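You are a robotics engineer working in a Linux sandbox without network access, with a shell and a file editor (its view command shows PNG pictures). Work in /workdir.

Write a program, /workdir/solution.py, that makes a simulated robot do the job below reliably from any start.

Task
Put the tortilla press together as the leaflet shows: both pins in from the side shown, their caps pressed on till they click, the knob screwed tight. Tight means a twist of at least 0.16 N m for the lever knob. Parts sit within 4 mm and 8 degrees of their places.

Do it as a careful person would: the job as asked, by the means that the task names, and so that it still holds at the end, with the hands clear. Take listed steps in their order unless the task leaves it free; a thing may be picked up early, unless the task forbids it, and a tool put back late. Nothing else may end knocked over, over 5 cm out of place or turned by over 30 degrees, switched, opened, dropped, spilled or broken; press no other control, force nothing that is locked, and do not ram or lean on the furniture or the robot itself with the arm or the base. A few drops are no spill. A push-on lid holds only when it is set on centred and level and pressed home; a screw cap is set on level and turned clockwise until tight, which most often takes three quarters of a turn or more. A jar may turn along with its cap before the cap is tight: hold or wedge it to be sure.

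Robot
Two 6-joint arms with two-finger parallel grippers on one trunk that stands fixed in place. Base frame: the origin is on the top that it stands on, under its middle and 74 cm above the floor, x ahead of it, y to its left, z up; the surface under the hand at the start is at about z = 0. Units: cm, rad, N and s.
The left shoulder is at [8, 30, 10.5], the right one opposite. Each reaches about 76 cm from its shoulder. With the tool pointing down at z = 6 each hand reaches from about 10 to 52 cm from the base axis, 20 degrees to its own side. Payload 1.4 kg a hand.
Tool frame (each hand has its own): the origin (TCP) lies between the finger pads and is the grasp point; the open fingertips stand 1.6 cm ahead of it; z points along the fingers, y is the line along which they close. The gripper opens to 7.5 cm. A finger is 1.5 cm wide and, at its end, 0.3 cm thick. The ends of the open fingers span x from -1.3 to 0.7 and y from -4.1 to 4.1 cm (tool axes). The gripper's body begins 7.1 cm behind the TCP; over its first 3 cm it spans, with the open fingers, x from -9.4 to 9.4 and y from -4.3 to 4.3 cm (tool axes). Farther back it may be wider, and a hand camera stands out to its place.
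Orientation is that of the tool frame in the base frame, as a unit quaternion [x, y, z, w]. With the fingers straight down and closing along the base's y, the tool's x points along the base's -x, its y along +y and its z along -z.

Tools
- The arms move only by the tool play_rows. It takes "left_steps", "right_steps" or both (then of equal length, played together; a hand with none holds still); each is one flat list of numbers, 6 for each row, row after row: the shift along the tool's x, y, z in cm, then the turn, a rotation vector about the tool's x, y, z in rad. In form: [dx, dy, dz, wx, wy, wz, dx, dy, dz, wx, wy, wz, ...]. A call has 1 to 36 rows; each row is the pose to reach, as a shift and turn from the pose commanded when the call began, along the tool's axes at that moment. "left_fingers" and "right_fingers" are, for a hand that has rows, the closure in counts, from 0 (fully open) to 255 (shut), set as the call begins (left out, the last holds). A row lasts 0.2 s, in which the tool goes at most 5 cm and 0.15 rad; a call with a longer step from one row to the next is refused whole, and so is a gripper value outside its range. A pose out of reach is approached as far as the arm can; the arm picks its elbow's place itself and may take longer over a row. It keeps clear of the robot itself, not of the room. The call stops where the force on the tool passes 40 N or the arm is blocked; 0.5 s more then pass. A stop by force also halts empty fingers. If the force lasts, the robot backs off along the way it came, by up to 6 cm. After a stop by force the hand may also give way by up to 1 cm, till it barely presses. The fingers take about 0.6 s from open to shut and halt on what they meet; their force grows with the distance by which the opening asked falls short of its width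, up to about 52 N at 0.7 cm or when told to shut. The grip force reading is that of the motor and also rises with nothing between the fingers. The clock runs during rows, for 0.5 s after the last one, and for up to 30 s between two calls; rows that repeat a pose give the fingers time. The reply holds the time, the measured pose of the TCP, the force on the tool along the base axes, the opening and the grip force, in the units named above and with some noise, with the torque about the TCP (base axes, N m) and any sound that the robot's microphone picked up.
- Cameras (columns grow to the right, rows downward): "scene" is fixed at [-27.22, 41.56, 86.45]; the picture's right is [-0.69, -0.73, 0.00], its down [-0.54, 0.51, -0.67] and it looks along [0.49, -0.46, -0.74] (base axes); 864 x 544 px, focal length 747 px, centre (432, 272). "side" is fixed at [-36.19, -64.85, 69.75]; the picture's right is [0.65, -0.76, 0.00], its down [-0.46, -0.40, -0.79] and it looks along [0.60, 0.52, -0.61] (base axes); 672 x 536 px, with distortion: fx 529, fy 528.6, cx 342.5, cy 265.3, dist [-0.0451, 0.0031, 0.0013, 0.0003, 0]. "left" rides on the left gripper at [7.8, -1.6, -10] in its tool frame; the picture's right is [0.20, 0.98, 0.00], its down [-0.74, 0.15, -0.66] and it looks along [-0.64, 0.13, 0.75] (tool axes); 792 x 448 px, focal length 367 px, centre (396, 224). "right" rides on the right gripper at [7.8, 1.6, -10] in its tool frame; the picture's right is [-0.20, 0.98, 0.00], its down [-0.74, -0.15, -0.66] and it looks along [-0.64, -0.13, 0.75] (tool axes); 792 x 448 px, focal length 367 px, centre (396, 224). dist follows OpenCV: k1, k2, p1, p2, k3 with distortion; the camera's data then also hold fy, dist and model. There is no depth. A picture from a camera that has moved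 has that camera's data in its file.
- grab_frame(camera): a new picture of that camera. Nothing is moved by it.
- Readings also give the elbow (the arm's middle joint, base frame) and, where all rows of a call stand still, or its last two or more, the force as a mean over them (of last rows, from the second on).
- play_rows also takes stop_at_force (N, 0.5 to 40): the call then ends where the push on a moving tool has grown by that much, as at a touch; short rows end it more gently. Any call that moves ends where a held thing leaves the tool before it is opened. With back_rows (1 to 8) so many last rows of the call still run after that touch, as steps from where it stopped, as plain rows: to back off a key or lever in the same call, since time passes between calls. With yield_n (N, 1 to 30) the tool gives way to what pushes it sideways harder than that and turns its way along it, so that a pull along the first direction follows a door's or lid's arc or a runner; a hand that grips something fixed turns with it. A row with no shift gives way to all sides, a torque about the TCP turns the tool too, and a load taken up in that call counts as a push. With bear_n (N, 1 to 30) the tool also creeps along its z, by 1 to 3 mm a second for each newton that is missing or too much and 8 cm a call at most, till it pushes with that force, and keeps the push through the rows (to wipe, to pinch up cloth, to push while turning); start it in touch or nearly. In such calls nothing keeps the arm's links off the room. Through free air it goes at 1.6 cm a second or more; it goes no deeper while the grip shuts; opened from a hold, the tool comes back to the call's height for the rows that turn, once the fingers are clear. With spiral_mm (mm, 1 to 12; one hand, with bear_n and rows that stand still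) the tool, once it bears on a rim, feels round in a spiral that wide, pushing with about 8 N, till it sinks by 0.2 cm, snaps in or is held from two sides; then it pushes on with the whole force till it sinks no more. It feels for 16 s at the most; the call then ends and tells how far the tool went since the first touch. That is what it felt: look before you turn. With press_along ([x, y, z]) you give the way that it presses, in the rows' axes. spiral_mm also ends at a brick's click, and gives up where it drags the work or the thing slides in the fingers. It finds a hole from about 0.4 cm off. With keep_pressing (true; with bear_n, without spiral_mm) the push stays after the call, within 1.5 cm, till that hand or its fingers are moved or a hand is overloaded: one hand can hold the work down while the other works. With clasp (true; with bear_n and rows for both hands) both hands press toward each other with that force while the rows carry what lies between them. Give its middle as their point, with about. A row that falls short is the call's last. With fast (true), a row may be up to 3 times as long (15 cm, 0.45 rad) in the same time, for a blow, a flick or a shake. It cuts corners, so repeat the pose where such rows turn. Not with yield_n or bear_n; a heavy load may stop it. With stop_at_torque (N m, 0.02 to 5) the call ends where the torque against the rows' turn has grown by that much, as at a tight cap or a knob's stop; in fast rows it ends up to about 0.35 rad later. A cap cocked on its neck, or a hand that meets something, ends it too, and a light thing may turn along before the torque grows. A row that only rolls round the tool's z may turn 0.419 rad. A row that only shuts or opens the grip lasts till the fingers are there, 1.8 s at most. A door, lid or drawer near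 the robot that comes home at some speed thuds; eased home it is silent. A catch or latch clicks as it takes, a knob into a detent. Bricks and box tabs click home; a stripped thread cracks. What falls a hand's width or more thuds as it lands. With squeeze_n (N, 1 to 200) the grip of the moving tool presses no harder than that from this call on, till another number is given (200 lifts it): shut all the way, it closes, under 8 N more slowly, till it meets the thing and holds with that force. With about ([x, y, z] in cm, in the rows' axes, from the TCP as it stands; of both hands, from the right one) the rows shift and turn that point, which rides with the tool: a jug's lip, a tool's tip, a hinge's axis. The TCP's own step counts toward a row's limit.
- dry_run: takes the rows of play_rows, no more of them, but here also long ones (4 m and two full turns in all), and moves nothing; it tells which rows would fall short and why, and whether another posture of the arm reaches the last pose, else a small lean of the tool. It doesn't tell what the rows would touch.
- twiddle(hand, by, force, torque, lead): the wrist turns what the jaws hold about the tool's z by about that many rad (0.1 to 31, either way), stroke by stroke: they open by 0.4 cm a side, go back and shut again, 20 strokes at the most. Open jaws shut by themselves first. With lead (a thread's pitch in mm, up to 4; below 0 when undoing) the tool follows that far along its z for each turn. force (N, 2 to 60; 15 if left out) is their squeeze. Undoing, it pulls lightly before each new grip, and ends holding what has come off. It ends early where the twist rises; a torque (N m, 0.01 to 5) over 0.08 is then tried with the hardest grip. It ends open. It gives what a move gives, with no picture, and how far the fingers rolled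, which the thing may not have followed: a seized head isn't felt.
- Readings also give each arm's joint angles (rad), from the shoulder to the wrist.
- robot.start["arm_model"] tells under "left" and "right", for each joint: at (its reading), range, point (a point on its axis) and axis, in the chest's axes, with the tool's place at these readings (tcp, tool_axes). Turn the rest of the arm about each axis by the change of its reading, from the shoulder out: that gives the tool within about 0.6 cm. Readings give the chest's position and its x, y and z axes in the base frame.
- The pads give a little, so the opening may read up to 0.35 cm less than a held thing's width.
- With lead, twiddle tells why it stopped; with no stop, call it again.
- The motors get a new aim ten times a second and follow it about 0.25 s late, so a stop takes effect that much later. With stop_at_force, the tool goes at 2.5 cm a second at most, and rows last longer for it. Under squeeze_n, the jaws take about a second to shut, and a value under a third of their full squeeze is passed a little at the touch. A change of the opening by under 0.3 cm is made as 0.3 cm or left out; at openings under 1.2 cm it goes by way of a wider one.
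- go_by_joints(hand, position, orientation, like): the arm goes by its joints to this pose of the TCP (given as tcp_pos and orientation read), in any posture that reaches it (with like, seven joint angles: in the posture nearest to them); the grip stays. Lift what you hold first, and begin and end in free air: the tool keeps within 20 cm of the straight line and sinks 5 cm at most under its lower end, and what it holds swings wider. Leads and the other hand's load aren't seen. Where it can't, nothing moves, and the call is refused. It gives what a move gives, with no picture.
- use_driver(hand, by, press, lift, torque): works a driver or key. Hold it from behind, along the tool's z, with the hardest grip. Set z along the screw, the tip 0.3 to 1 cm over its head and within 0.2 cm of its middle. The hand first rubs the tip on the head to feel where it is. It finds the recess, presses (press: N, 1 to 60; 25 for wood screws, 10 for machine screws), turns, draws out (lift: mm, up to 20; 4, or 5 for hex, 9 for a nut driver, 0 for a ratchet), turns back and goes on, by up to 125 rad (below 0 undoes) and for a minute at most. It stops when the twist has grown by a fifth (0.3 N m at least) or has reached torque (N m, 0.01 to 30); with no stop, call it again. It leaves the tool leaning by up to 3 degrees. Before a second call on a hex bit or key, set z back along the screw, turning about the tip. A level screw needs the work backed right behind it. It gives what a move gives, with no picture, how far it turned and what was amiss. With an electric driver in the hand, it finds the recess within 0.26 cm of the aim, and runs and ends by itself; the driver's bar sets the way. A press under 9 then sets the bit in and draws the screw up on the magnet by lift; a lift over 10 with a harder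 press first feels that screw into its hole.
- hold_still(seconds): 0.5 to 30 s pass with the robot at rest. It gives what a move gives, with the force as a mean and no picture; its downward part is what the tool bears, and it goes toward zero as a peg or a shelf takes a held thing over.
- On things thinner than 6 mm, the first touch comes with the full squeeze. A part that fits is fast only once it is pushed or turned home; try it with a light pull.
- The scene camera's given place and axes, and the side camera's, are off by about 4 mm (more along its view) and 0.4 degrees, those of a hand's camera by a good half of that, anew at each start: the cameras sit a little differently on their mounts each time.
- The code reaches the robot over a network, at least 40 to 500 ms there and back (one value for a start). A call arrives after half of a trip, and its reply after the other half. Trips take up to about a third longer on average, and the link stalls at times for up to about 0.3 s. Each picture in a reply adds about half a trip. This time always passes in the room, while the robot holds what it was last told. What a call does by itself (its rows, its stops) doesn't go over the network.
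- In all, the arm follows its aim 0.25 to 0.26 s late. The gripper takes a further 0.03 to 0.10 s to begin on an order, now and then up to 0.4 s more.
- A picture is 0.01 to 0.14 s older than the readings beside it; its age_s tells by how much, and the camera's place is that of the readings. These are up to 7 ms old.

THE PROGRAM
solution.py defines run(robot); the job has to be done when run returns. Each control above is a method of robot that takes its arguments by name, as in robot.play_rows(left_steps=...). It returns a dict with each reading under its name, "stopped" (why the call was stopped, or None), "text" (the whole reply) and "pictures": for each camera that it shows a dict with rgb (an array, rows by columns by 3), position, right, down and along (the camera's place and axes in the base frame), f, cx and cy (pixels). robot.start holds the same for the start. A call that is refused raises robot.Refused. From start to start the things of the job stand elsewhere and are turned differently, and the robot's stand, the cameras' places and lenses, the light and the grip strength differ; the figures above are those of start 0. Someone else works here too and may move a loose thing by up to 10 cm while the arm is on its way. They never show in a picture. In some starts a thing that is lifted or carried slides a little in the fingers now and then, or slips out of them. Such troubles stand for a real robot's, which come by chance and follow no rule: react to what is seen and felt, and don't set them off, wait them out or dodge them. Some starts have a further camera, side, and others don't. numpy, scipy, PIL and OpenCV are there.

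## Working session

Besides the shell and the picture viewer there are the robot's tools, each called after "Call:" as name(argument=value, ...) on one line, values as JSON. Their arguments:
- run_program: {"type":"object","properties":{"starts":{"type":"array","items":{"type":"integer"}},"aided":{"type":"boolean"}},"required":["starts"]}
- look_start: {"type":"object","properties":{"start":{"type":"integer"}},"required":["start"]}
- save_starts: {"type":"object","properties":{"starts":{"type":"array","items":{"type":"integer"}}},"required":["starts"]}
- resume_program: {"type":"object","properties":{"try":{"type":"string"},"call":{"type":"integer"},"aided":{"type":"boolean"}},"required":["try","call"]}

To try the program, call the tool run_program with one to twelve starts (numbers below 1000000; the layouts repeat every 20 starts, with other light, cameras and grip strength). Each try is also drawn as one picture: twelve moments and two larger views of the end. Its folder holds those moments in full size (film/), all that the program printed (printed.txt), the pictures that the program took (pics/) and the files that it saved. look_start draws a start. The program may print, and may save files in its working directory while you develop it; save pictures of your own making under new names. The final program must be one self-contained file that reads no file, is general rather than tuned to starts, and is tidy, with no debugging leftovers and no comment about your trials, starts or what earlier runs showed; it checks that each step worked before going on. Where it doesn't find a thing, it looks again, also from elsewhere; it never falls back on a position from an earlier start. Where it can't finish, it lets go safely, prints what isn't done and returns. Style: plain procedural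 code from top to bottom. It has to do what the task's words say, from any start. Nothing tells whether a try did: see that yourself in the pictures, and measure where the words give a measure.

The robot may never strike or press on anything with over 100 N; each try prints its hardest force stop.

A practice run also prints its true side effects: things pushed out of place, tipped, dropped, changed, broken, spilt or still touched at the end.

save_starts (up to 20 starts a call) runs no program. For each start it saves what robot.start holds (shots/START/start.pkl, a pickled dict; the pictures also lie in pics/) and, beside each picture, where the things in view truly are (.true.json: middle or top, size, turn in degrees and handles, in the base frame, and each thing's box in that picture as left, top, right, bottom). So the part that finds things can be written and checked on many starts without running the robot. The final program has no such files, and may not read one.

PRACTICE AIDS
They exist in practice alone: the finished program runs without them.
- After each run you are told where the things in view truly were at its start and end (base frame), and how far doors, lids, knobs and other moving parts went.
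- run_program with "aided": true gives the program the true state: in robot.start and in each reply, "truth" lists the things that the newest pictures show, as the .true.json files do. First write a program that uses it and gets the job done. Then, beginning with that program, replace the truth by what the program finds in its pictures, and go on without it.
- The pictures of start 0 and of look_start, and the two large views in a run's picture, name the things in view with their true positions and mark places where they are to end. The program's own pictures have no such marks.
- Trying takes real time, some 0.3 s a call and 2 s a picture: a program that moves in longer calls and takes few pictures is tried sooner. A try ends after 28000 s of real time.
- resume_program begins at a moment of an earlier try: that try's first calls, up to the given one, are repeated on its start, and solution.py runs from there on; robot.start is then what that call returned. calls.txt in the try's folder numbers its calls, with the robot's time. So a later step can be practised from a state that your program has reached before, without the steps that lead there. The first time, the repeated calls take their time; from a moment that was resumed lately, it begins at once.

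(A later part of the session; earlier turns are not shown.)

```bash
cd /workdir; cat src/z_run.py; cat dev/wrapper.py; cat build.py
```

```text
# ---------------------------------------------------------------- the job

STEPS = [('find the base', survey), ('set the base out', set_out_base), ('fit the plate', fit_hinged, 'plate'),
         ('fit the first pin', fit_pin, 'pin 1'), ('fit the first cap', fit_cap, 'cap 1'), ('fit the lever', fit_hinged, 'lever'),
         ('fit the second pin', fit_pin, 'pin 2'), ('fit the second cap', fit_cap, 'cap 2'), ('fit the knob', fit_knob),
         ('straighten the lever', straighten_lever)]


def draw_back():
    """Stop pushing, let go of the press and draw back from it."""
    relax(*HANDS)
    for hand in HANDS:
        if held_by(hand) == 'base':
            let_go(hand)
        if S[hand]['ahead'] and not held_by(hand) and gap(hand) > 0.5:
            set_fingers(hand, min(7.5, gap(hand) + 2))
        withdraw(hand)


def regroup():
    """After trouble: draw back and see where the base is."""
    draw_back()
    if 'plate' in (*S['things'], *S['lost']):
        hand = 'right' if held_by('left') else 'left'
        if not held_by(OTHER[hand]):
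            park(OTHER[hand])
        if not look_at_base(hand, (0, 0.6 * SIDE[hand], 1)):
            find(hand, 'base')
        set_out_base((3.6, 10.5, 7.5, 13))


def attempt(words, step, *arguments):
    try:
        step(*arguments)
    except (RuntimeError, S['robot'].Refused) as trouble:
        print(f'Trouble ({words}): {trouble}')
        trace('note', 'TROUBLE', trouble)
        return False
    return True


def work_through(steps):
    """Do the steps in their order, each in up to four attempts, and end with the hands empty and clear."""
    for k, step in enumerate(steps):
        trace('stage', step[0])
        for _ in range(4):
            if attempt(*step):
                break
            attempt('draw back', regroup)
        else:
            print('Not done:', ', '.join(words for words, *_ in steps[k:]))
            break
    else:
        print('The press is put together.')
    for hand in HANDS:
        attempt('let go', lay_down, hand)
        attempt('take the hands clear', park, hand)


def run(robot):
    begin(robot)
    work_through(STEPS)
"""Development harness: logging, overlays, checkpoints."""
import glob, os, pickle, time, types, traceback, importlib.util, shutil
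import numpy as np, cv2
import main as M
from main import *
np.set_printoptions(precision=2, suppress=True, linewidth=220, floatmode='fixed')
NAMES = {'base':'press base','plate':'upper press plate','lever':'press lever','pin':'hinge pin','cap':'pin cap','knob':'lever knob'}
CENTRE = {'base':(.1,0,3.9),'plate':(-1.475,0,1.65),'lever':(-11.3,0,.52),'pin':(3.34,0,0),'cap':(0,0,0),'knob':(0,0,1.9)}
W = dict(calls=0, truth=[], m=[], pic=0, log=None, stop=None, last=None)
class Done(Exception): pass
def fmt(a):
    if isinstance(a, np.ndarray): return '['+' '.join('%.2f'%v for v in a.ravel())+']'
    return '%.2f'%a if isinstance(a, (float, np.floating)) else str(a)
def say(*a):
    if W['log'] is None: W['log'] = open('log.txt', 'w')
    print('%d %.0fs' % (W['calls'], S.get('reply', {}).get('time', 0)), *map(fmt, a), file=W['log'], flush=True)
def err(name):
    c = apply(place(name), CENTRE[kind(name)]); ts = [t for t in W['truth'] if t['name']==NAMES[kind(name)]]
    if not ts: return ''
    t = min(ts, key=lambda t: norm(c-t['centre']))
    return 'err'+fmt(c-t['centre']) + (' yaw %.1f' % wrap(heading(place(name))-t['yaw']-90) if kind(name) in ('base','plate','lever') else '')
def overlay(pic, name, T, colour):
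    if W['last'] is not pic: W['last'] = pic; W['im'] = cv2.resize(pic['rgb'][..., ::-1], None, fx=2, fy=2, interpolation=cv2.INTER_CUBIC)
    e = edges_in_view(pic, MODELS[kind(name)], T, in_the_way(pic, name))
    for u, v in (project(pic, apply(T, e[:, :3]))+.5)*2-.5: cv2.circle(W['im'], (int(round(u)), int(round(v))), 1, colour, -1)
    os.makedirs('ov', exist_ok=True); cv2.imwrite('ov/%03d.jpg' % W['pic'], W['im'])
def trace(what, *a):
    if what == 'match': W['m'].append(a)
    elif what == 'observe':
        pic, name, score, how = a; m = W['m'][-1 if how else 0]
        d = diff(m[2], m[3])
        say(' obs p%d'%W['pic'], pic['camera'][0], name, '/'.join('%.2f'%x[4] for x in W['m']), {True:'LOOSE',False:''}.get(how, how), '' if score and name in S['things'] else 'UNSEEN', 'sur %.0f'%m[5], 'd %.2f %.1f'%(norm(d[:3]), np.degrees(norm(d[3:]))), 'r %.0f'%norm(apply(m[3], MIDDLE[kind(name)])), err(name) if name in S['things'] else '')
        overlay(pic, name, m[3], (0,255,0) if score and name in S['things'] else (0,0,255)); W['m'] = []
    elif what == 'play':
        part, options, r = a
        extra = [l for l in r['text'].split('\n') if not l.startswith(('left_','right_','time','chest','stops so far')) and 'joints allow' not in l]
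        if extra or r['stopped']: say('  play', list(part), options, extra)
    elif what == 'settle': say('  settle', a[0][0], a[1][:3], 'ang %.1f' % np.degrees(norm(a[1][3:]))) if W.get('verbose') else None
    elif what == 'fingers': say(' fingers', a[0], a[1], a[2][:3], np.degrees(a[2][3:]))
    elif what == 'grasp': say(' grasp', a[0], a[1], a[2][:3], np.degrees(a[2][3:]), 'gap', gap(a[0]), S['reply'][a[0]+'_finger_force'])
    elif what == 'truth': say(' truth', [(t['centre'], t['yaw']) for t in W['truth'] if t['name']==NAMES[a[0]]])
    elif what == 'stage':
        say('STAGE', a[0], 'wall %.0f cpu %.0f' % (time.time()-W['t0'], time.process_time()))
        pickle.dump(dict(S={k: (v if k!='reply' else {x: y for x, y in v.items() if x!='pictures'}) for k, v in S.items() if k not in ('robot','album')}, stage=a[0], calls=W['calls']), open('ck_%03d.pkl' % W['calls'], 'wb'))
        if a[0] == W['stop']: raise Done
    else: say(*a)
def proxy(robot):
    p = types.SimpleNamespace(start=robot.start, Refused=robot.Refused)
    def wrap_(n):
        def f(**k):
            if n == 'grab_frame' and k['camera'] in HANDS and W.get('states', True):
                os.makedirs('st', exist_ok=True); pickle.dump({k_: (v if k_!='reply' else {x: y for x, y in v.items() if x!='pictures'}) for k_, v in S.items() if k_ not in ('robot','album')}, open('st/%03d.pkl' % (W['pic']+1), 'wb'))
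            W['calls'] += 1; r = getattr(robot, n)(**k)
            if n == 'grab_frame': W['pic'] += 1
            if r.get('truth'): W['truth'] = r['truth']
            if n not in ('grab_frame', 'play_rows'): trace('play', {n: 0}, k, r)
            return r
        return f
    for n in ('play_rows','grab_frame','hold_still','twiddle','dry_run','go_by_joints'): setattr(p, n, wrap_(n))
    return p
def run(robot, stop=None, resume=None, script=None, verbose=False):
    W.update(stop=stop, t0=time.time(), verbose=verbose); M.trace = stage_trace; p = proxy(robot)
    try:
        if resume:
            c = pickle.load(open('/workdir/runs/'+resume, 'rb')); S.clear(); S.update(c['S'], robot=p, album=[]); S.setdefault('lost', {}); W['calls'] = c['calls']
            if stop or not script: M.work_through(M.STEPS[[s[0] for s in M.STEPS].index(c['stage']):])
        else: M.run(p)
        if not script: stage_trace('stage', 'end')
    except Done: pass
    except Exception: say(traceback.format_exc()); print('CRASH', traceback.format_exc()[-600:]); return
    if script:
        try: exec(open('/workdir/dev/'+script).read(), dict(vars(M), say=say, W=W))
        except Exception: say(traceback.format_exc()); print('CRASH', traceback.format_exc()[-600:])
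def stage_trace(what, *a):
    if what == 'stage': M.take_in(S['robot'].hold_still(seconds=0.5))
    trace(what, *a)
"""python3 build.py [final] : joins src/*.py into dev/main.py; 'final' writes the clean solution.py, else the dev wrapper"""
import glob, sys, re, ast
src = ''.join(open(f).read() for f in sorted(glob.glob('/workdir/src/*.py'))).rstrip()+'\n'
open('/workdir/dev/main.py','w').write(src + '\n\ndef trace(*a):\n    pass\n')
if 'final' in sys.argv:
    lines = src.split('\n'); drop = set()
    for n in ast.walk(ast.parse(src)):
        if isinstance(n, ast.Expr) and isinstance(n.value, ast.Call) and getattr(n.value.func, 'id', '') == 'trace': drop |= set(range(n.lineno-1, n.end_lineno))
    out = '\n'.join(l for i, l in enumerate(lines) if i not in drop); ast.parse(out)
    open('/workdir/solution.py','w').write(out)
elif 'dev' in sys.argv:
    open('/workdir/solution.py','w').write("import sys; sys.path.insert(0, '/workdir/dev')\nimport wrapper\ndef run(robot): wrapper.run(robot, %s)\n" % ', '.join(sys.argv[2:]))
```

```bash
cd /workdir; ls runs | tail -20; grep -v '  obs' runs/014_start50/log.txt | cut -c1-220 | head -150
```

```text
013_start0
013_start13
013_start19
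013_start22
013_start29
013_start32
013_start33
013_start8
014_start0
014_start41
014_start43
014_start44
014_start45
014_start46
014_start50
014_start51
014_start54
014_start55
014_start56
014_start58
1 1s STAGE find the base wall 1 cpu 1
7 8s  fingers right 0.57 [0.34 0.01 0.16] [-0.15 0.10 0.20]
9 14s  fingers right 0.62 [0.36 -0.02 0.16] [-0.26 0.05 0.20]
11 19s  fingers right 0.66 [0.37 -0.03 0.16] [-0.32 0.00 0.21]
14 24s  fingers left 0.59 [-0.10 0.25 0.26] [0.12 -0.03 0.03]
16 30s  fingers left 0.65 [-0.11 0.27 0.30] [0.16 -0.04 0.08]
20 36s  fingers left 0.63 [-0.12 0.27 0.29] [0.15 0.02 0.11]
24 45s  fingers right 0.66 [0.37 -0.03 0.17] [-0.33 -0.03 0.23]
28 51s  fingers right 0.61 [0.38 -0.03 0.16] [-0.35 -0.07 0.23]
30 64s STAGE set the base out wall 309 cpu 35
39 121s  grasp left base [0.07 -0.01 -0.11] [0.20 0.04 0.08] gap 5.28 54.40
48 143s  fingers left 0.64 [-0.13 0.27 0.30] [0.12 0.05 0.12]
49 148s STAGE fit the plate wall 825 cpu 61
59 171s  grasp left plate [0.02 -0.02 -0.14] [-0.04 -0.02 -0.09] gap 1.18 54.10
77 225s knuckle 0 [0.36 0.02 1.39]
79 225s knuckle 0 [0.44 0.05 1.36]
87 249s seated [-0.05 -0.07 -0.10]
88 252s STAGE fit the first pin wall 1002 cpu 75
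94 264s  fingers right 0.57 [0.37 -0.04 0.15] [-0.41 -0.05 0.24]
105 294s TROUBLE the fingers met something at the pin
110 304s  fingers left 0.62 [-0.14 0.27 0.29] [0.13 0.09 0.13]
122 336s  grasp right pin 1 [0.06 -0.12 -0.12] [0.33 1.01 -0.15] gap 1.63 54.00
141 402s feel [0.00 0.00] [0.00 0.79 -0.04]
144 407s push 0 [0.02 2.11 -0.05] [0.15 0.18 -0.16]
146 413s push 0 [0.04 3.42 -0.04] [-0.08 0.30 -0.30]
148 418s push 0 [-0.07 4.78 0.07] [0.08 0.18 0.04]
150 423s push 0 [-0.11 5.57 0.03] [-0.12 -0.08 0.13]
154 430s STAGE fit the first cap wall 1295 cpu 98
160 440s  fingers left 0.64 [-0.13 0.27 0.29] [0.13 0.05 0.15]
162 448s  fingers left 0.63 [-0.13 0.27 0.29] [0.14 0.04 0.14]
162 448s ends -0.55 0.06
173 472s  grasp left cap 1 [0.02 -0.02 -0.04] [0.21 2.03 0.00] gap 1.63 53.90
192 524s home [0.03 0.16 0.19 0.01 -0.00 0.00]
199 547s cap [0.00 0.00] [-0.27 -0.55 -0.61 0.04 0.02 0.00]
207 572s cap [0.00 0.16] [-0.67 -0.47 -0.18 0.04 0.03 -0.00]
215 596s cap [-0.14 0.08] [-0.69 -0.43 -0.25 0.04 0.02 0.00]
223 622s cap [-0.14 -0.08] [-0.49 -0.39 -0.37 0.04 0.02 0.01]
231 648s cap [-0.00 -0.16] [-0.14 -0.44 -0.57 0.04 0.01 0.01]
239 673s cap [0.14 -0.08] [-0.07 -0.44 -0.44 0.05 0.01 0.00]
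247 698s cap [0.14 0.08] [-0.17 -0.36 -0.31 0.04 0.01 0.01]
255 724s cap [0.00 0.32] [-0.35 -0.39 -0.03 0.05 0.01 0.00]
263 750s cap [-0.19 0.26] [-0.69 -0.37 -0.13 0.04 0.02 0.01]
271 775s cap [-0.30 0.10] [-0.79 -0.42 -0.31 0.04 0.02 0.00]
279 800s cap [-0.30 -0.10] [-0.65 -0.53 -0.37 0.04 0.02 0.00]
287 826s cap [-0.19 -0.26] [-0.45 -0.53 -0.57 0.04 0.02 0.01]
293 846s cap [-0.00 -0.32] [-0.09 -0.52 -0.51 0.04 0.00 0.00]
301 871s cap [0.19 -0.26] [-0.03 -0.65 -0.44 0.03 0.01 0.00]
309 896s cap [0.30 -0.10] [0.12 -0.61 -0.31 0.03 0.01 0.00]
317 921s cap [0.30 0.10] [-0.05 -0.65 -0.27 0.04 0.01 0.00]
325 946s cap [0.19 0.26] [-0.21 -0.66 0.02 0.04 0.01 0.00]
326 946s TROUBLE the cap did not find its pin
351 1014s home [0.00 0.04 -0.02 -0.00 0.00 -0.00]
355 1030s cap [0.00 0.00] [-0.04 -1.13 -0.01 0.01 0.00 0.00]
356 1032s press 4 [-0.05 -1.23 0.09] [0.02 0.04 0.04] [2.0, 1.2, 0.3] [-1.8, -3.8, -4.1]
357 1033s press 6 [-0.06 -1.34 0.13] [-0.02 0.10 0.02] [1.0, 6.5, -0.1] [1.5, -3.8, 0.0]
358 1034s press 8 [-0.12 -1.42 0.11] [0.03 0.12 0.04] [0.0, 12.1, -1.2] [-2.4, -7.3, -0.5]
359 1035s press 10 [-0.13 -1.46 0.10] [0.06 0.13 0.09] [1.2, 7.0, 3.0] [-2.6, -9.0, 1.8]
360 1037s press 12 [-0.11 -1.51 0.10] [0.09 0.15 0.13] [-0.4, 11.8, 0.5] [-1.6, -10.5, 2.9]
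361 1038s press 14 [-0.10 -1.55 0.12] [0.13 0.22 0.13] [1.6, 12.9, -0.4] [-2.8, -13.9, 0.7]
362 1039s   play ['left', 'right'] {} ['heard: snap']
362 1039s press 16 [-0.14 -1.67 0.18] [0.15 0.26 0.14] [2.2, 14.4, 0.6] [-3.6, -17.5, -0.2]
372 1060s STAGE fit the lever wall 2558 cpu 136
382 1080s  grasp right lever [-0.03 0.08 -0.08] [-0.14 -0.09 -0.13] gap 1.37 54.20
398 1135s knuckle 0 [-0.27 0.10 1.49]
400 1135s knuckle 0 [-0.24 -0.00 1.53]
408 1157s seated [-0.07 0.06 -0.15]
409 1160s STAGE fit the second pin wall 2727 cpu 150
426 1195s  grasp right pin 2 [0.02 -0.02 0.04] [0.02 0.87 0.14] gap 1.63 53.50
442 1240s feel [0.00 0.00] [-0.08 0.73 0.12]
445 1246s push 0 [-0.06 2.06 0.16] [-0.17 0.00 -0.00]
447 1252s push 0 [-0.12 3.35 0.24] [-0.27 -0.07 0.14]
449 1257s push 0 [-0.08 4.70 0.26] [-0.21 -0.08 -0.01]
451 1263s push 0 [-0.09 5.49 0.32] [-0.22 -0.23 -0.10]
455 1270s STAGE fit the second cap wall 2919 cpu 167
461 1279s  fingers left 0.65 [-0.14 0.27 0.30] [0.09 0.04 0.15]
463 1285s  fingers left 0.69 [-0.13 0.27 0.30] [0.10 0.04 0.15]
463 1285s ends -0.61 0.65
473 1306s  grasp left cap 2 [-0.02 0.06 -0.01] [-0.63 1.88 -0.10] gap 1.67 53.60
495 1368s home [0.04 0.23 0.20 0.01 -0.00 0.00]
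502 1394s cap [0.00 0.00] [-0.06 -1.25 0.02 0.01 -0.00 0.00]
503 1395s press 4 [-0.05 -1.39 0.04] [-0.07 0.15 0.12] [-0.9, 3.8, 0.3] [0.3, -3.1, -0.4]
504 1396s press 6 [-0.09 -1.48 0.04] [-0.06 0.19 0.16] [-2.7, 8.0, -0.5] [-3.5, -6.3, -0.3]
505 1397s press 8 [-0.09 -1.54 0.05] [-0.08 0.22 0.22] [-1.0, 8.4, -0.6] [-2.2, -7.3, 0.0]
506 1398s press 10 [-0.12 -1.63 0.06] [-0.09 0.24 0.25] [2.3, 9.1, 1.9] [-3.5, -8.3, 1.3]
507 1400s press 12 [-0.13 -1.69 0.12] [-0.10 0.26 0.29] [6.9, 8.2, 2.8] [-1.7, -10.1, -0.6]
508 1401s press 14 [-0.15 -1.75 0.09] [-0.11 0.29 0.32] [0.4, 14.2, -1.1] [-3.4, -13.3, -0.6]
509 1402s press 16 [-0.17 -1.81 0.10] [-0.11 0.35 0.32] [2.3, 15.7, 0.3] [-2.0, -14.2, -0.4]
510 1403s   play ['left', 'right'] {} ['heard: snap']
510 1403s press 18 [-0.20 -1.97 0.15] [-0.12 0.38 0.34] [8.2, 14.3, 2.7] [-3.1, -15.2, 0.0]
519 1419s STAGE fit the knob wall 3217 cpu 185
529 1440s  grasp right knob [0.04 0.15 0.04] [0.27 0.16 2.11] gap 3.38 53.90
545 1488s dab [0.75 0.00] [0.87 0.26 1.15] [-2.4, -5.1, -1.8]
551 1509s dab [0.00 0.00] [0.01 -0.12 0.91] [-0.7, -1.0, -1.5]
551 1509s steady 0.39
551 1509s TROUBLE the press cannot be held
578 1584s dab [0.75 0.00] [0.47 0.16 0.89] [-1.8, -0.7, -1.9]
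584 1604s dab [0.00 0.00] [0.04 0.20 0.55] [0.1, 0.1, -0.9]
584 1604s steady -0.39
584 1604s TROUBLE the press cannot be held
589 1611s  fingers left 0.65 [-0.14 0.27 0.31] [0.11 0.04 0.16]
609 1683s dab [0.75 0.00] [0.73 0.02 1.07] [-0.1, -0.5, 1.0]
615 1703s dab [0.00 0.00] [-0.01 -0.04 0.76] [-0.4, 2.2, 2.0]
615 1703s steady 0.49
615 1703s TROUBLE the press cannot be held
620 1710s  fingers left 0.64 [-0.14 0.27 0.31] [0.11 0.03 0.17]
637 1765s dab [0.75 0.00] [0.82 0.35 1.13] [0.9, 2.7, 2.4]
641 1779s dab [0.00 0.00] [0.06 -0.04 0.82] [-1.2, -1.4, -2.8]
641 1779s steady 1.03
641 1779s TROUBLE the left hand found no free way
647 1793s  fingers left 0.63 [-0.14 0.27 0.32] [0.11 0.03 0.17]
657 1816s STAGE end wall 4073 cpu 239
```

```bash
cd /workdir; sed -n '/STAGE fit the first cap/,/press 4/p' runs/014_start50/log.txt | cut -c1-200 | head -90; cat dev/load.py; cat dev/crop.py
```

```text
154 430s STAGE fit the first cap wall 1295 cpu 98
160 440s  fingers left 0.64 [-0.13 0.27 0.29] [0.13 0.05 0.15]
160 440s  obs p52 l cap 1 0.71/0.73/0.71/0.51/0.73 new  sur 1 d 0.16 1.1 r 20 err[0.19 0.06 -0.03]
162 448s  fingers left 0.63 [-0.13 0.27 0.29] [0.14 0.04 0.14]
162 448s  obs p53 l cap 1 0.66/0.67   sur 2 d 0.21 0.7 r 19 err[0.24 0.08 -0.00]
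162 448s ends -0.55 0.06
165 452s  obs p54 l cap 1 0.66/0.67   sur 3 d 0.25 0.4 r 17 err[0.20 0.16 0.01]
167 455s  obs p55 l cap 1 0.67/0.69   sur 2 d 0.13 0.5 r 15 err[0.18 0.22 0.02]
173 472s  grasp left cap 1 [0.02 -0.02 -0.04] [0.21 2.03 0.00] gap 1.63 53.90
175 474s  obs p56 l cap 1 0.60/0.62   sur 1 d 0.08 1.3 r 13 err[0.35 0.19 -0.00]
177 478s  obs p57 l base 0.59/0.60   sur 3 d 0.12 0.4 r 26 err[0.05 -0.24 0.02] yaw -0.7
179 482s  obs p58 l cap 1 0.61/0.63   sur 0 d 0.03 0.2 r 13 err[0.18 0.23 0.24]
179 482s  obs p58 l base 0.57/0.57   sur 4 d 0.09 0.2 r 23 err[0.09 -0.20 0.02] yaw -0.8
181 488s  obs p59 l base 0.57/0.57   sur 3 d 0.10 0.2 r 22 err[0.09 -0.18 0.02] yaw -0.8
181 488s  obs p59 l cap 1 0.55/0.55   sur 0 d 0.01 0.0 r 13 err[0.12 0.17 0.27]
185 499s  obs p60 r base 0.44/0.46   sur 5 d 0.54 0.8 r 24 err[0.09 -0.22 0.01] yaw -0.8
185 499s  obs p60 r cap 1 0.59/0.60   sur 7 d 0.40 0.8 r 33 err[0.12 -0.09 0.17]
188 508s  obs p61 r base 0.56/0.56   sur 4 d 0.29 0.4 r 26 err[0.09 -0.18 0.01] yaw -0.8
188 508s  obs p61 r cap 1 0.58/0.63 LOOSE  sur 0 d 0.13 2.9 r 21 err[0.08 -0.20 0.18]
192 524s home [0.03 0.16 0.19 0.01 -0.00 0.00]
199 547s cap [0.00 0.00] [-0.27 -0.55 -0.61 0.04 0.02 0.00]
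200 547s  obs p62 l cap 1 0.55/0.55   sur 1 d 0.24 0.2 r 14 err[0.24 -0.26 0.26]
207 572s cap [0.00 0.16] [-0.67 -0.47 -0.18 0.04 0.03 -0.00]
208 572s  obs p63 l cap 1 0.56/0.56   sur 0 d 0.00 0.1 r 14 err[0.11 -0.31 0.26]
215 596s cap [-0.14 0.08] [-0.69 -0.43 -0.25 0.04 0.02 0.00]
216 596s  obs p64 l cap 1 0.53/0.51   sur 0 d 0.00 0.0 r 14 err[0.27 -0.24 0.31]
223 622s cap [-0.14 -0.08] [-0.49 -0.39 -0.37 0.04 0.02 0.01]
224 622s  obs p65 l cap 1 0.49/0.53   sur 0 d 0.01 0.3 r 14 err[0.21 -0.24 0.28]
231 648s cap [-0.00 -0.16] [-0.14 -0.44 -0.57 0.04 0.01 0.01]
232 648s  obs p66 l cap 1 0.58/0.58   sur 0 d 0.00 0.2 r 14 err[0.22 -0.20 0.29]
239 673s cap [0.14 -0.08] [-0.07 -0.44 -0.44 0.05 0.01 0.00]
240 673s  obs p67 l cap 1 0.54/0.61 LOOSE  sur 0 d 0.18 3.6 r 13 err[0.20 -0.02 0.43]
247 698s cap [0.14 0.08] [-0.17 -0.36 -0.31 0.04 0.01 0.01]
248 698s  obs p68 l cap 1 0.55/0.54   sur 0 d 0.03 0.1 r 13 err[0.02 -0.13 0.43]
255 724s cap [0.00 0.32] [-0.35 -0.39 -0.03 0.05 0.01 0.00]
256 724s  obs p69 l cap 1 0.54/0.56   sur 0 d 0.03 0.4 r 13 err[0.05 -0.09 0.40]
263 750s cap [-0.19 0.26] [-0.69 -0.37 -0.13 0.04 0.02 0.01]
264 750s  obs p70 l cap 1 0.51/0.53   sur 0 d 0.01 0.3 r 13 err[0.03 0.02 0.43]
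271 775s cap [-0.30 0.10] [-0.79 -0.42 -0.31 0.04 0.02 0.00]
272 775s  obs p71 l cap 1 0.49/0.52   sur 0 d 0.01 0.0 r 13 err[0.02 -0.05 0.43]
279 800s cap [-0.30 -0.10] [-0.65 -0.53 -0.37 0.04 0.02 0.00]
280 800s  obs p72 l cap 1 0.53/0.56   sur 0 d 0.02 0.2 r 13 err[0.02 -0.06 0.46]
287 826s cap [-0.19 -0.26] [-0.45 -0.53 -0.57 0.04 0.02 0.01]
288 826s  obs p73 l cap 1 0.54/0.53   sur 0 d 0.01 0.1 r 13 err[0.13 -0.04 0.46]
293 846s cap [-0.00 -0.32] [-0.09 -0.52 -0.51 0.04 0.00 0.00]
294 846s  obs p74 l cap 1 0.54/0.55   sur 0 d 0.01 0.2 r 13 err[0.11 0.05 0.42]
301 871s cap [0.19 -0.26] [-0.03 -0.65 -0.44 0.03 0.01 0.00]
302 871s  obs p75 l cap 1 0.49/0.50   sur 0 d 0.00 0.1 r 13 err[0.06 0.01 0.40]
309 896s cap [0.30 -0.10] [0.12 -0.61 -0.31 0.03 0.01 0.00]
310 896s  obs p76 l cap 1 0.50/0.52   sur 0 d 0.00 0.1 r 13 err[0.13 0.05 0.41]
317 921s cap [0.30 0.10] [-0.05 -0.65 -0.27 0.04 0.01 0.00]
318 921s  obs p77 l cap 1 0.53/0.55   sur 0 d 0.00 0.1 r 13 err[0.10 0.05 0.38]
325 946s cap [0.19 0.26] [-0.21 -0.66 0.02 0.04 0.01 0.00]
326 946s  obs p78 l cap 1 0.50/0.53   sur 0 d 0.01 0.1 r 13 err[0.01 0.01 0.46]
326 946s TROUBLE the cap did not find its pin
333 961s  obs p79 r base 0.25/0.42 LOOSE  sur 15 d 1.13 5.4 r 30 err[0.18 -0.97 -0.30] yaw -0.3
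335 964s  obs p80 l base 0.29/0.28  UNSEEN sur 10 d 0.55 1.3 r 25 err[0.38 -2.37 -0.00] yaw 5.7
337 969s  obs p81 r base 0.28/0.55 LOOSE  sur 13 d 1.76 6.4 r 34 err[0.26 -0.36 0.02] yaw -0.6
339 973s  obs p82 l cap 1 0.58/0.62   sur 0 d 0.01 0.3 r 13 err[0.27 0.31 0.21]
339 973s  obs p82 l base 0.62/0.62   sur 5 d 0.25 0.5 r 22 err[0.34 -0.12 0.01] yaw -0.9
341 978s  obs p83 l base 0.62/0.61   sur 0 d 0.04 0.1 r 22 err[0.34 -0.11 0.01] yaw -0.9
341 978s  obs p83 l cap 1 0.57/0.58   sur 0 d 0.01 0.1 r 13 err[0.35 0.23 0.34]
344 987s  obs p84 r base 0.47/0.47   sur 1 d 0.18 0.2 r 18 err[0.28 -0.16 0.01] yaw -0.9
344 987s  obs p84 r cap 1 0.62/0.62   sur 11 d 0.54 1.0 r 21 err[0.37 -0.17 0.31]
347 1000s  obs p85 r base 0.56/0.56   sur 1 d 0.17 0.2 r 24 err[0.25 -0.14 0.02] yaw -1.0
347 1000s  obs p85 r cap 1 0.58/0.57   sur 2 d 0.21 0.3 r 21 err[0.28 -0.03 0.17]
351 1014s home [0.00 0.04 -0.02 -0.00 0.00 -0.00]
355 1030s cap [0.00 0.00] [-0.04 -1.13 -0.01 0.01 0.00 0.00]
356 1032s press 4 [-0.05 -1.23 0.09] [0.02 0.04 0.04] [2.0, 1.2, 0.3] [-1.8, -3.8, -4.1]
import pickle, json, glob
from PIL import Image
from main import *
np.set_printoptions(precision=2, suppress=True, linewidth=200)
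def load(run, k):
    d = '/workdir/runs/'+run; S.clear(); S.update(pickle.load(open(f'{d}/st/{k:03d}.pkl','rb')))
    f = sorted([f for f in glob.glob(d+'/pics/*.png') if '/000_' not in f], key=lambda f: int(f.split('/')[-1].split('_')[0]))[k-1]
    raw = json.load(open(f[:-3]+'json')); raw['rgb'] = np.array(Image.open(f).convert('RGB'))
    return prepare(f[:-4].split('_')[-1], raw)
"""crop.py name size run:pic ... : raw crops round a thing's believed place (next state) with outline on a second row"""
import sys; sys.path.insert(0,'/workdir/dev')
from load import *
import os
name, size = sys.argv[1], int(sys.argv[2]); tiles = []
for a in sys.argv[3:]:
    run, k = a.split(':'); k = int(k); pic = load(run, k)
    c = project(pic, apply(inv(pic['pose'])@place(name), MIDDLE[kind(name)]))
    raw = cv2.resize(pic['rgb'][..., ::-1], None, fx=2, fy=2, interpolation=cv2.INTER_CUBIC); ov = cv2.imread(f'/workdir/runs/{run}/ov/{k:03d}.jpg')
    t = np.vstack([cv2.resize(cv2.getRectSubPix(im, (2*size,2*size), tuple(2*c)), (400,400), interpolation=cv2.INTER_CUBIC) for im in (raw, ov)])
    cv2.putText(t, a, (3,14), 0, .5, (0,255,255)); tiles.append(t)
cv2.imwrite('/workdir/tmp/s.png', np.hstack(tiles))
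```

```bash
cd /workdir; ls runs/014_start50; sed -n 188,210p runs/014_start50/calls.txt | cut -c1-300; python3 dev/crop.py 'cap 1' 110 014_start50:59 014_start50:61 014_start50:62 014_start50:69 014_start50:78
```

```text
calls.txt
ck_001.pkl
ck_030.pkl
ck_049.pkl
ck_088.pkl
ck_154.pkl
ck_372.pkl
ck_409.pkl
ck_455.pkl
ck_519.pkl
ck_657.pkl
film
film.png
log.txt
ov
pics
printed.txt
solution.py
st
188 509.2 s grab_frame
189 512.6 s play_rows
190 515.6 s play_rows
191 518.9 s play_rows
192 523.7 s play_rows
193 526.5 s play_rows
194 529.4 s play_rows
195 532.2 s play_rows
196 535.0 s play_rows
197 539.8 s play_rows
198 545.0 s play_rows
199 547.4 s play_rows
200 547.6 s grab_frame
201 551.1 s play_rows
202 553.9 s play_rows
203 556.8 s play_rows
204 559.5 s play_rows
205 564.3 s play_rows
206 569.1 s play_rows
207 571.9 s play_rows
208 572.2 s grab_frame
209 575.8 s play_rows
210 578.5 s play_rows
```

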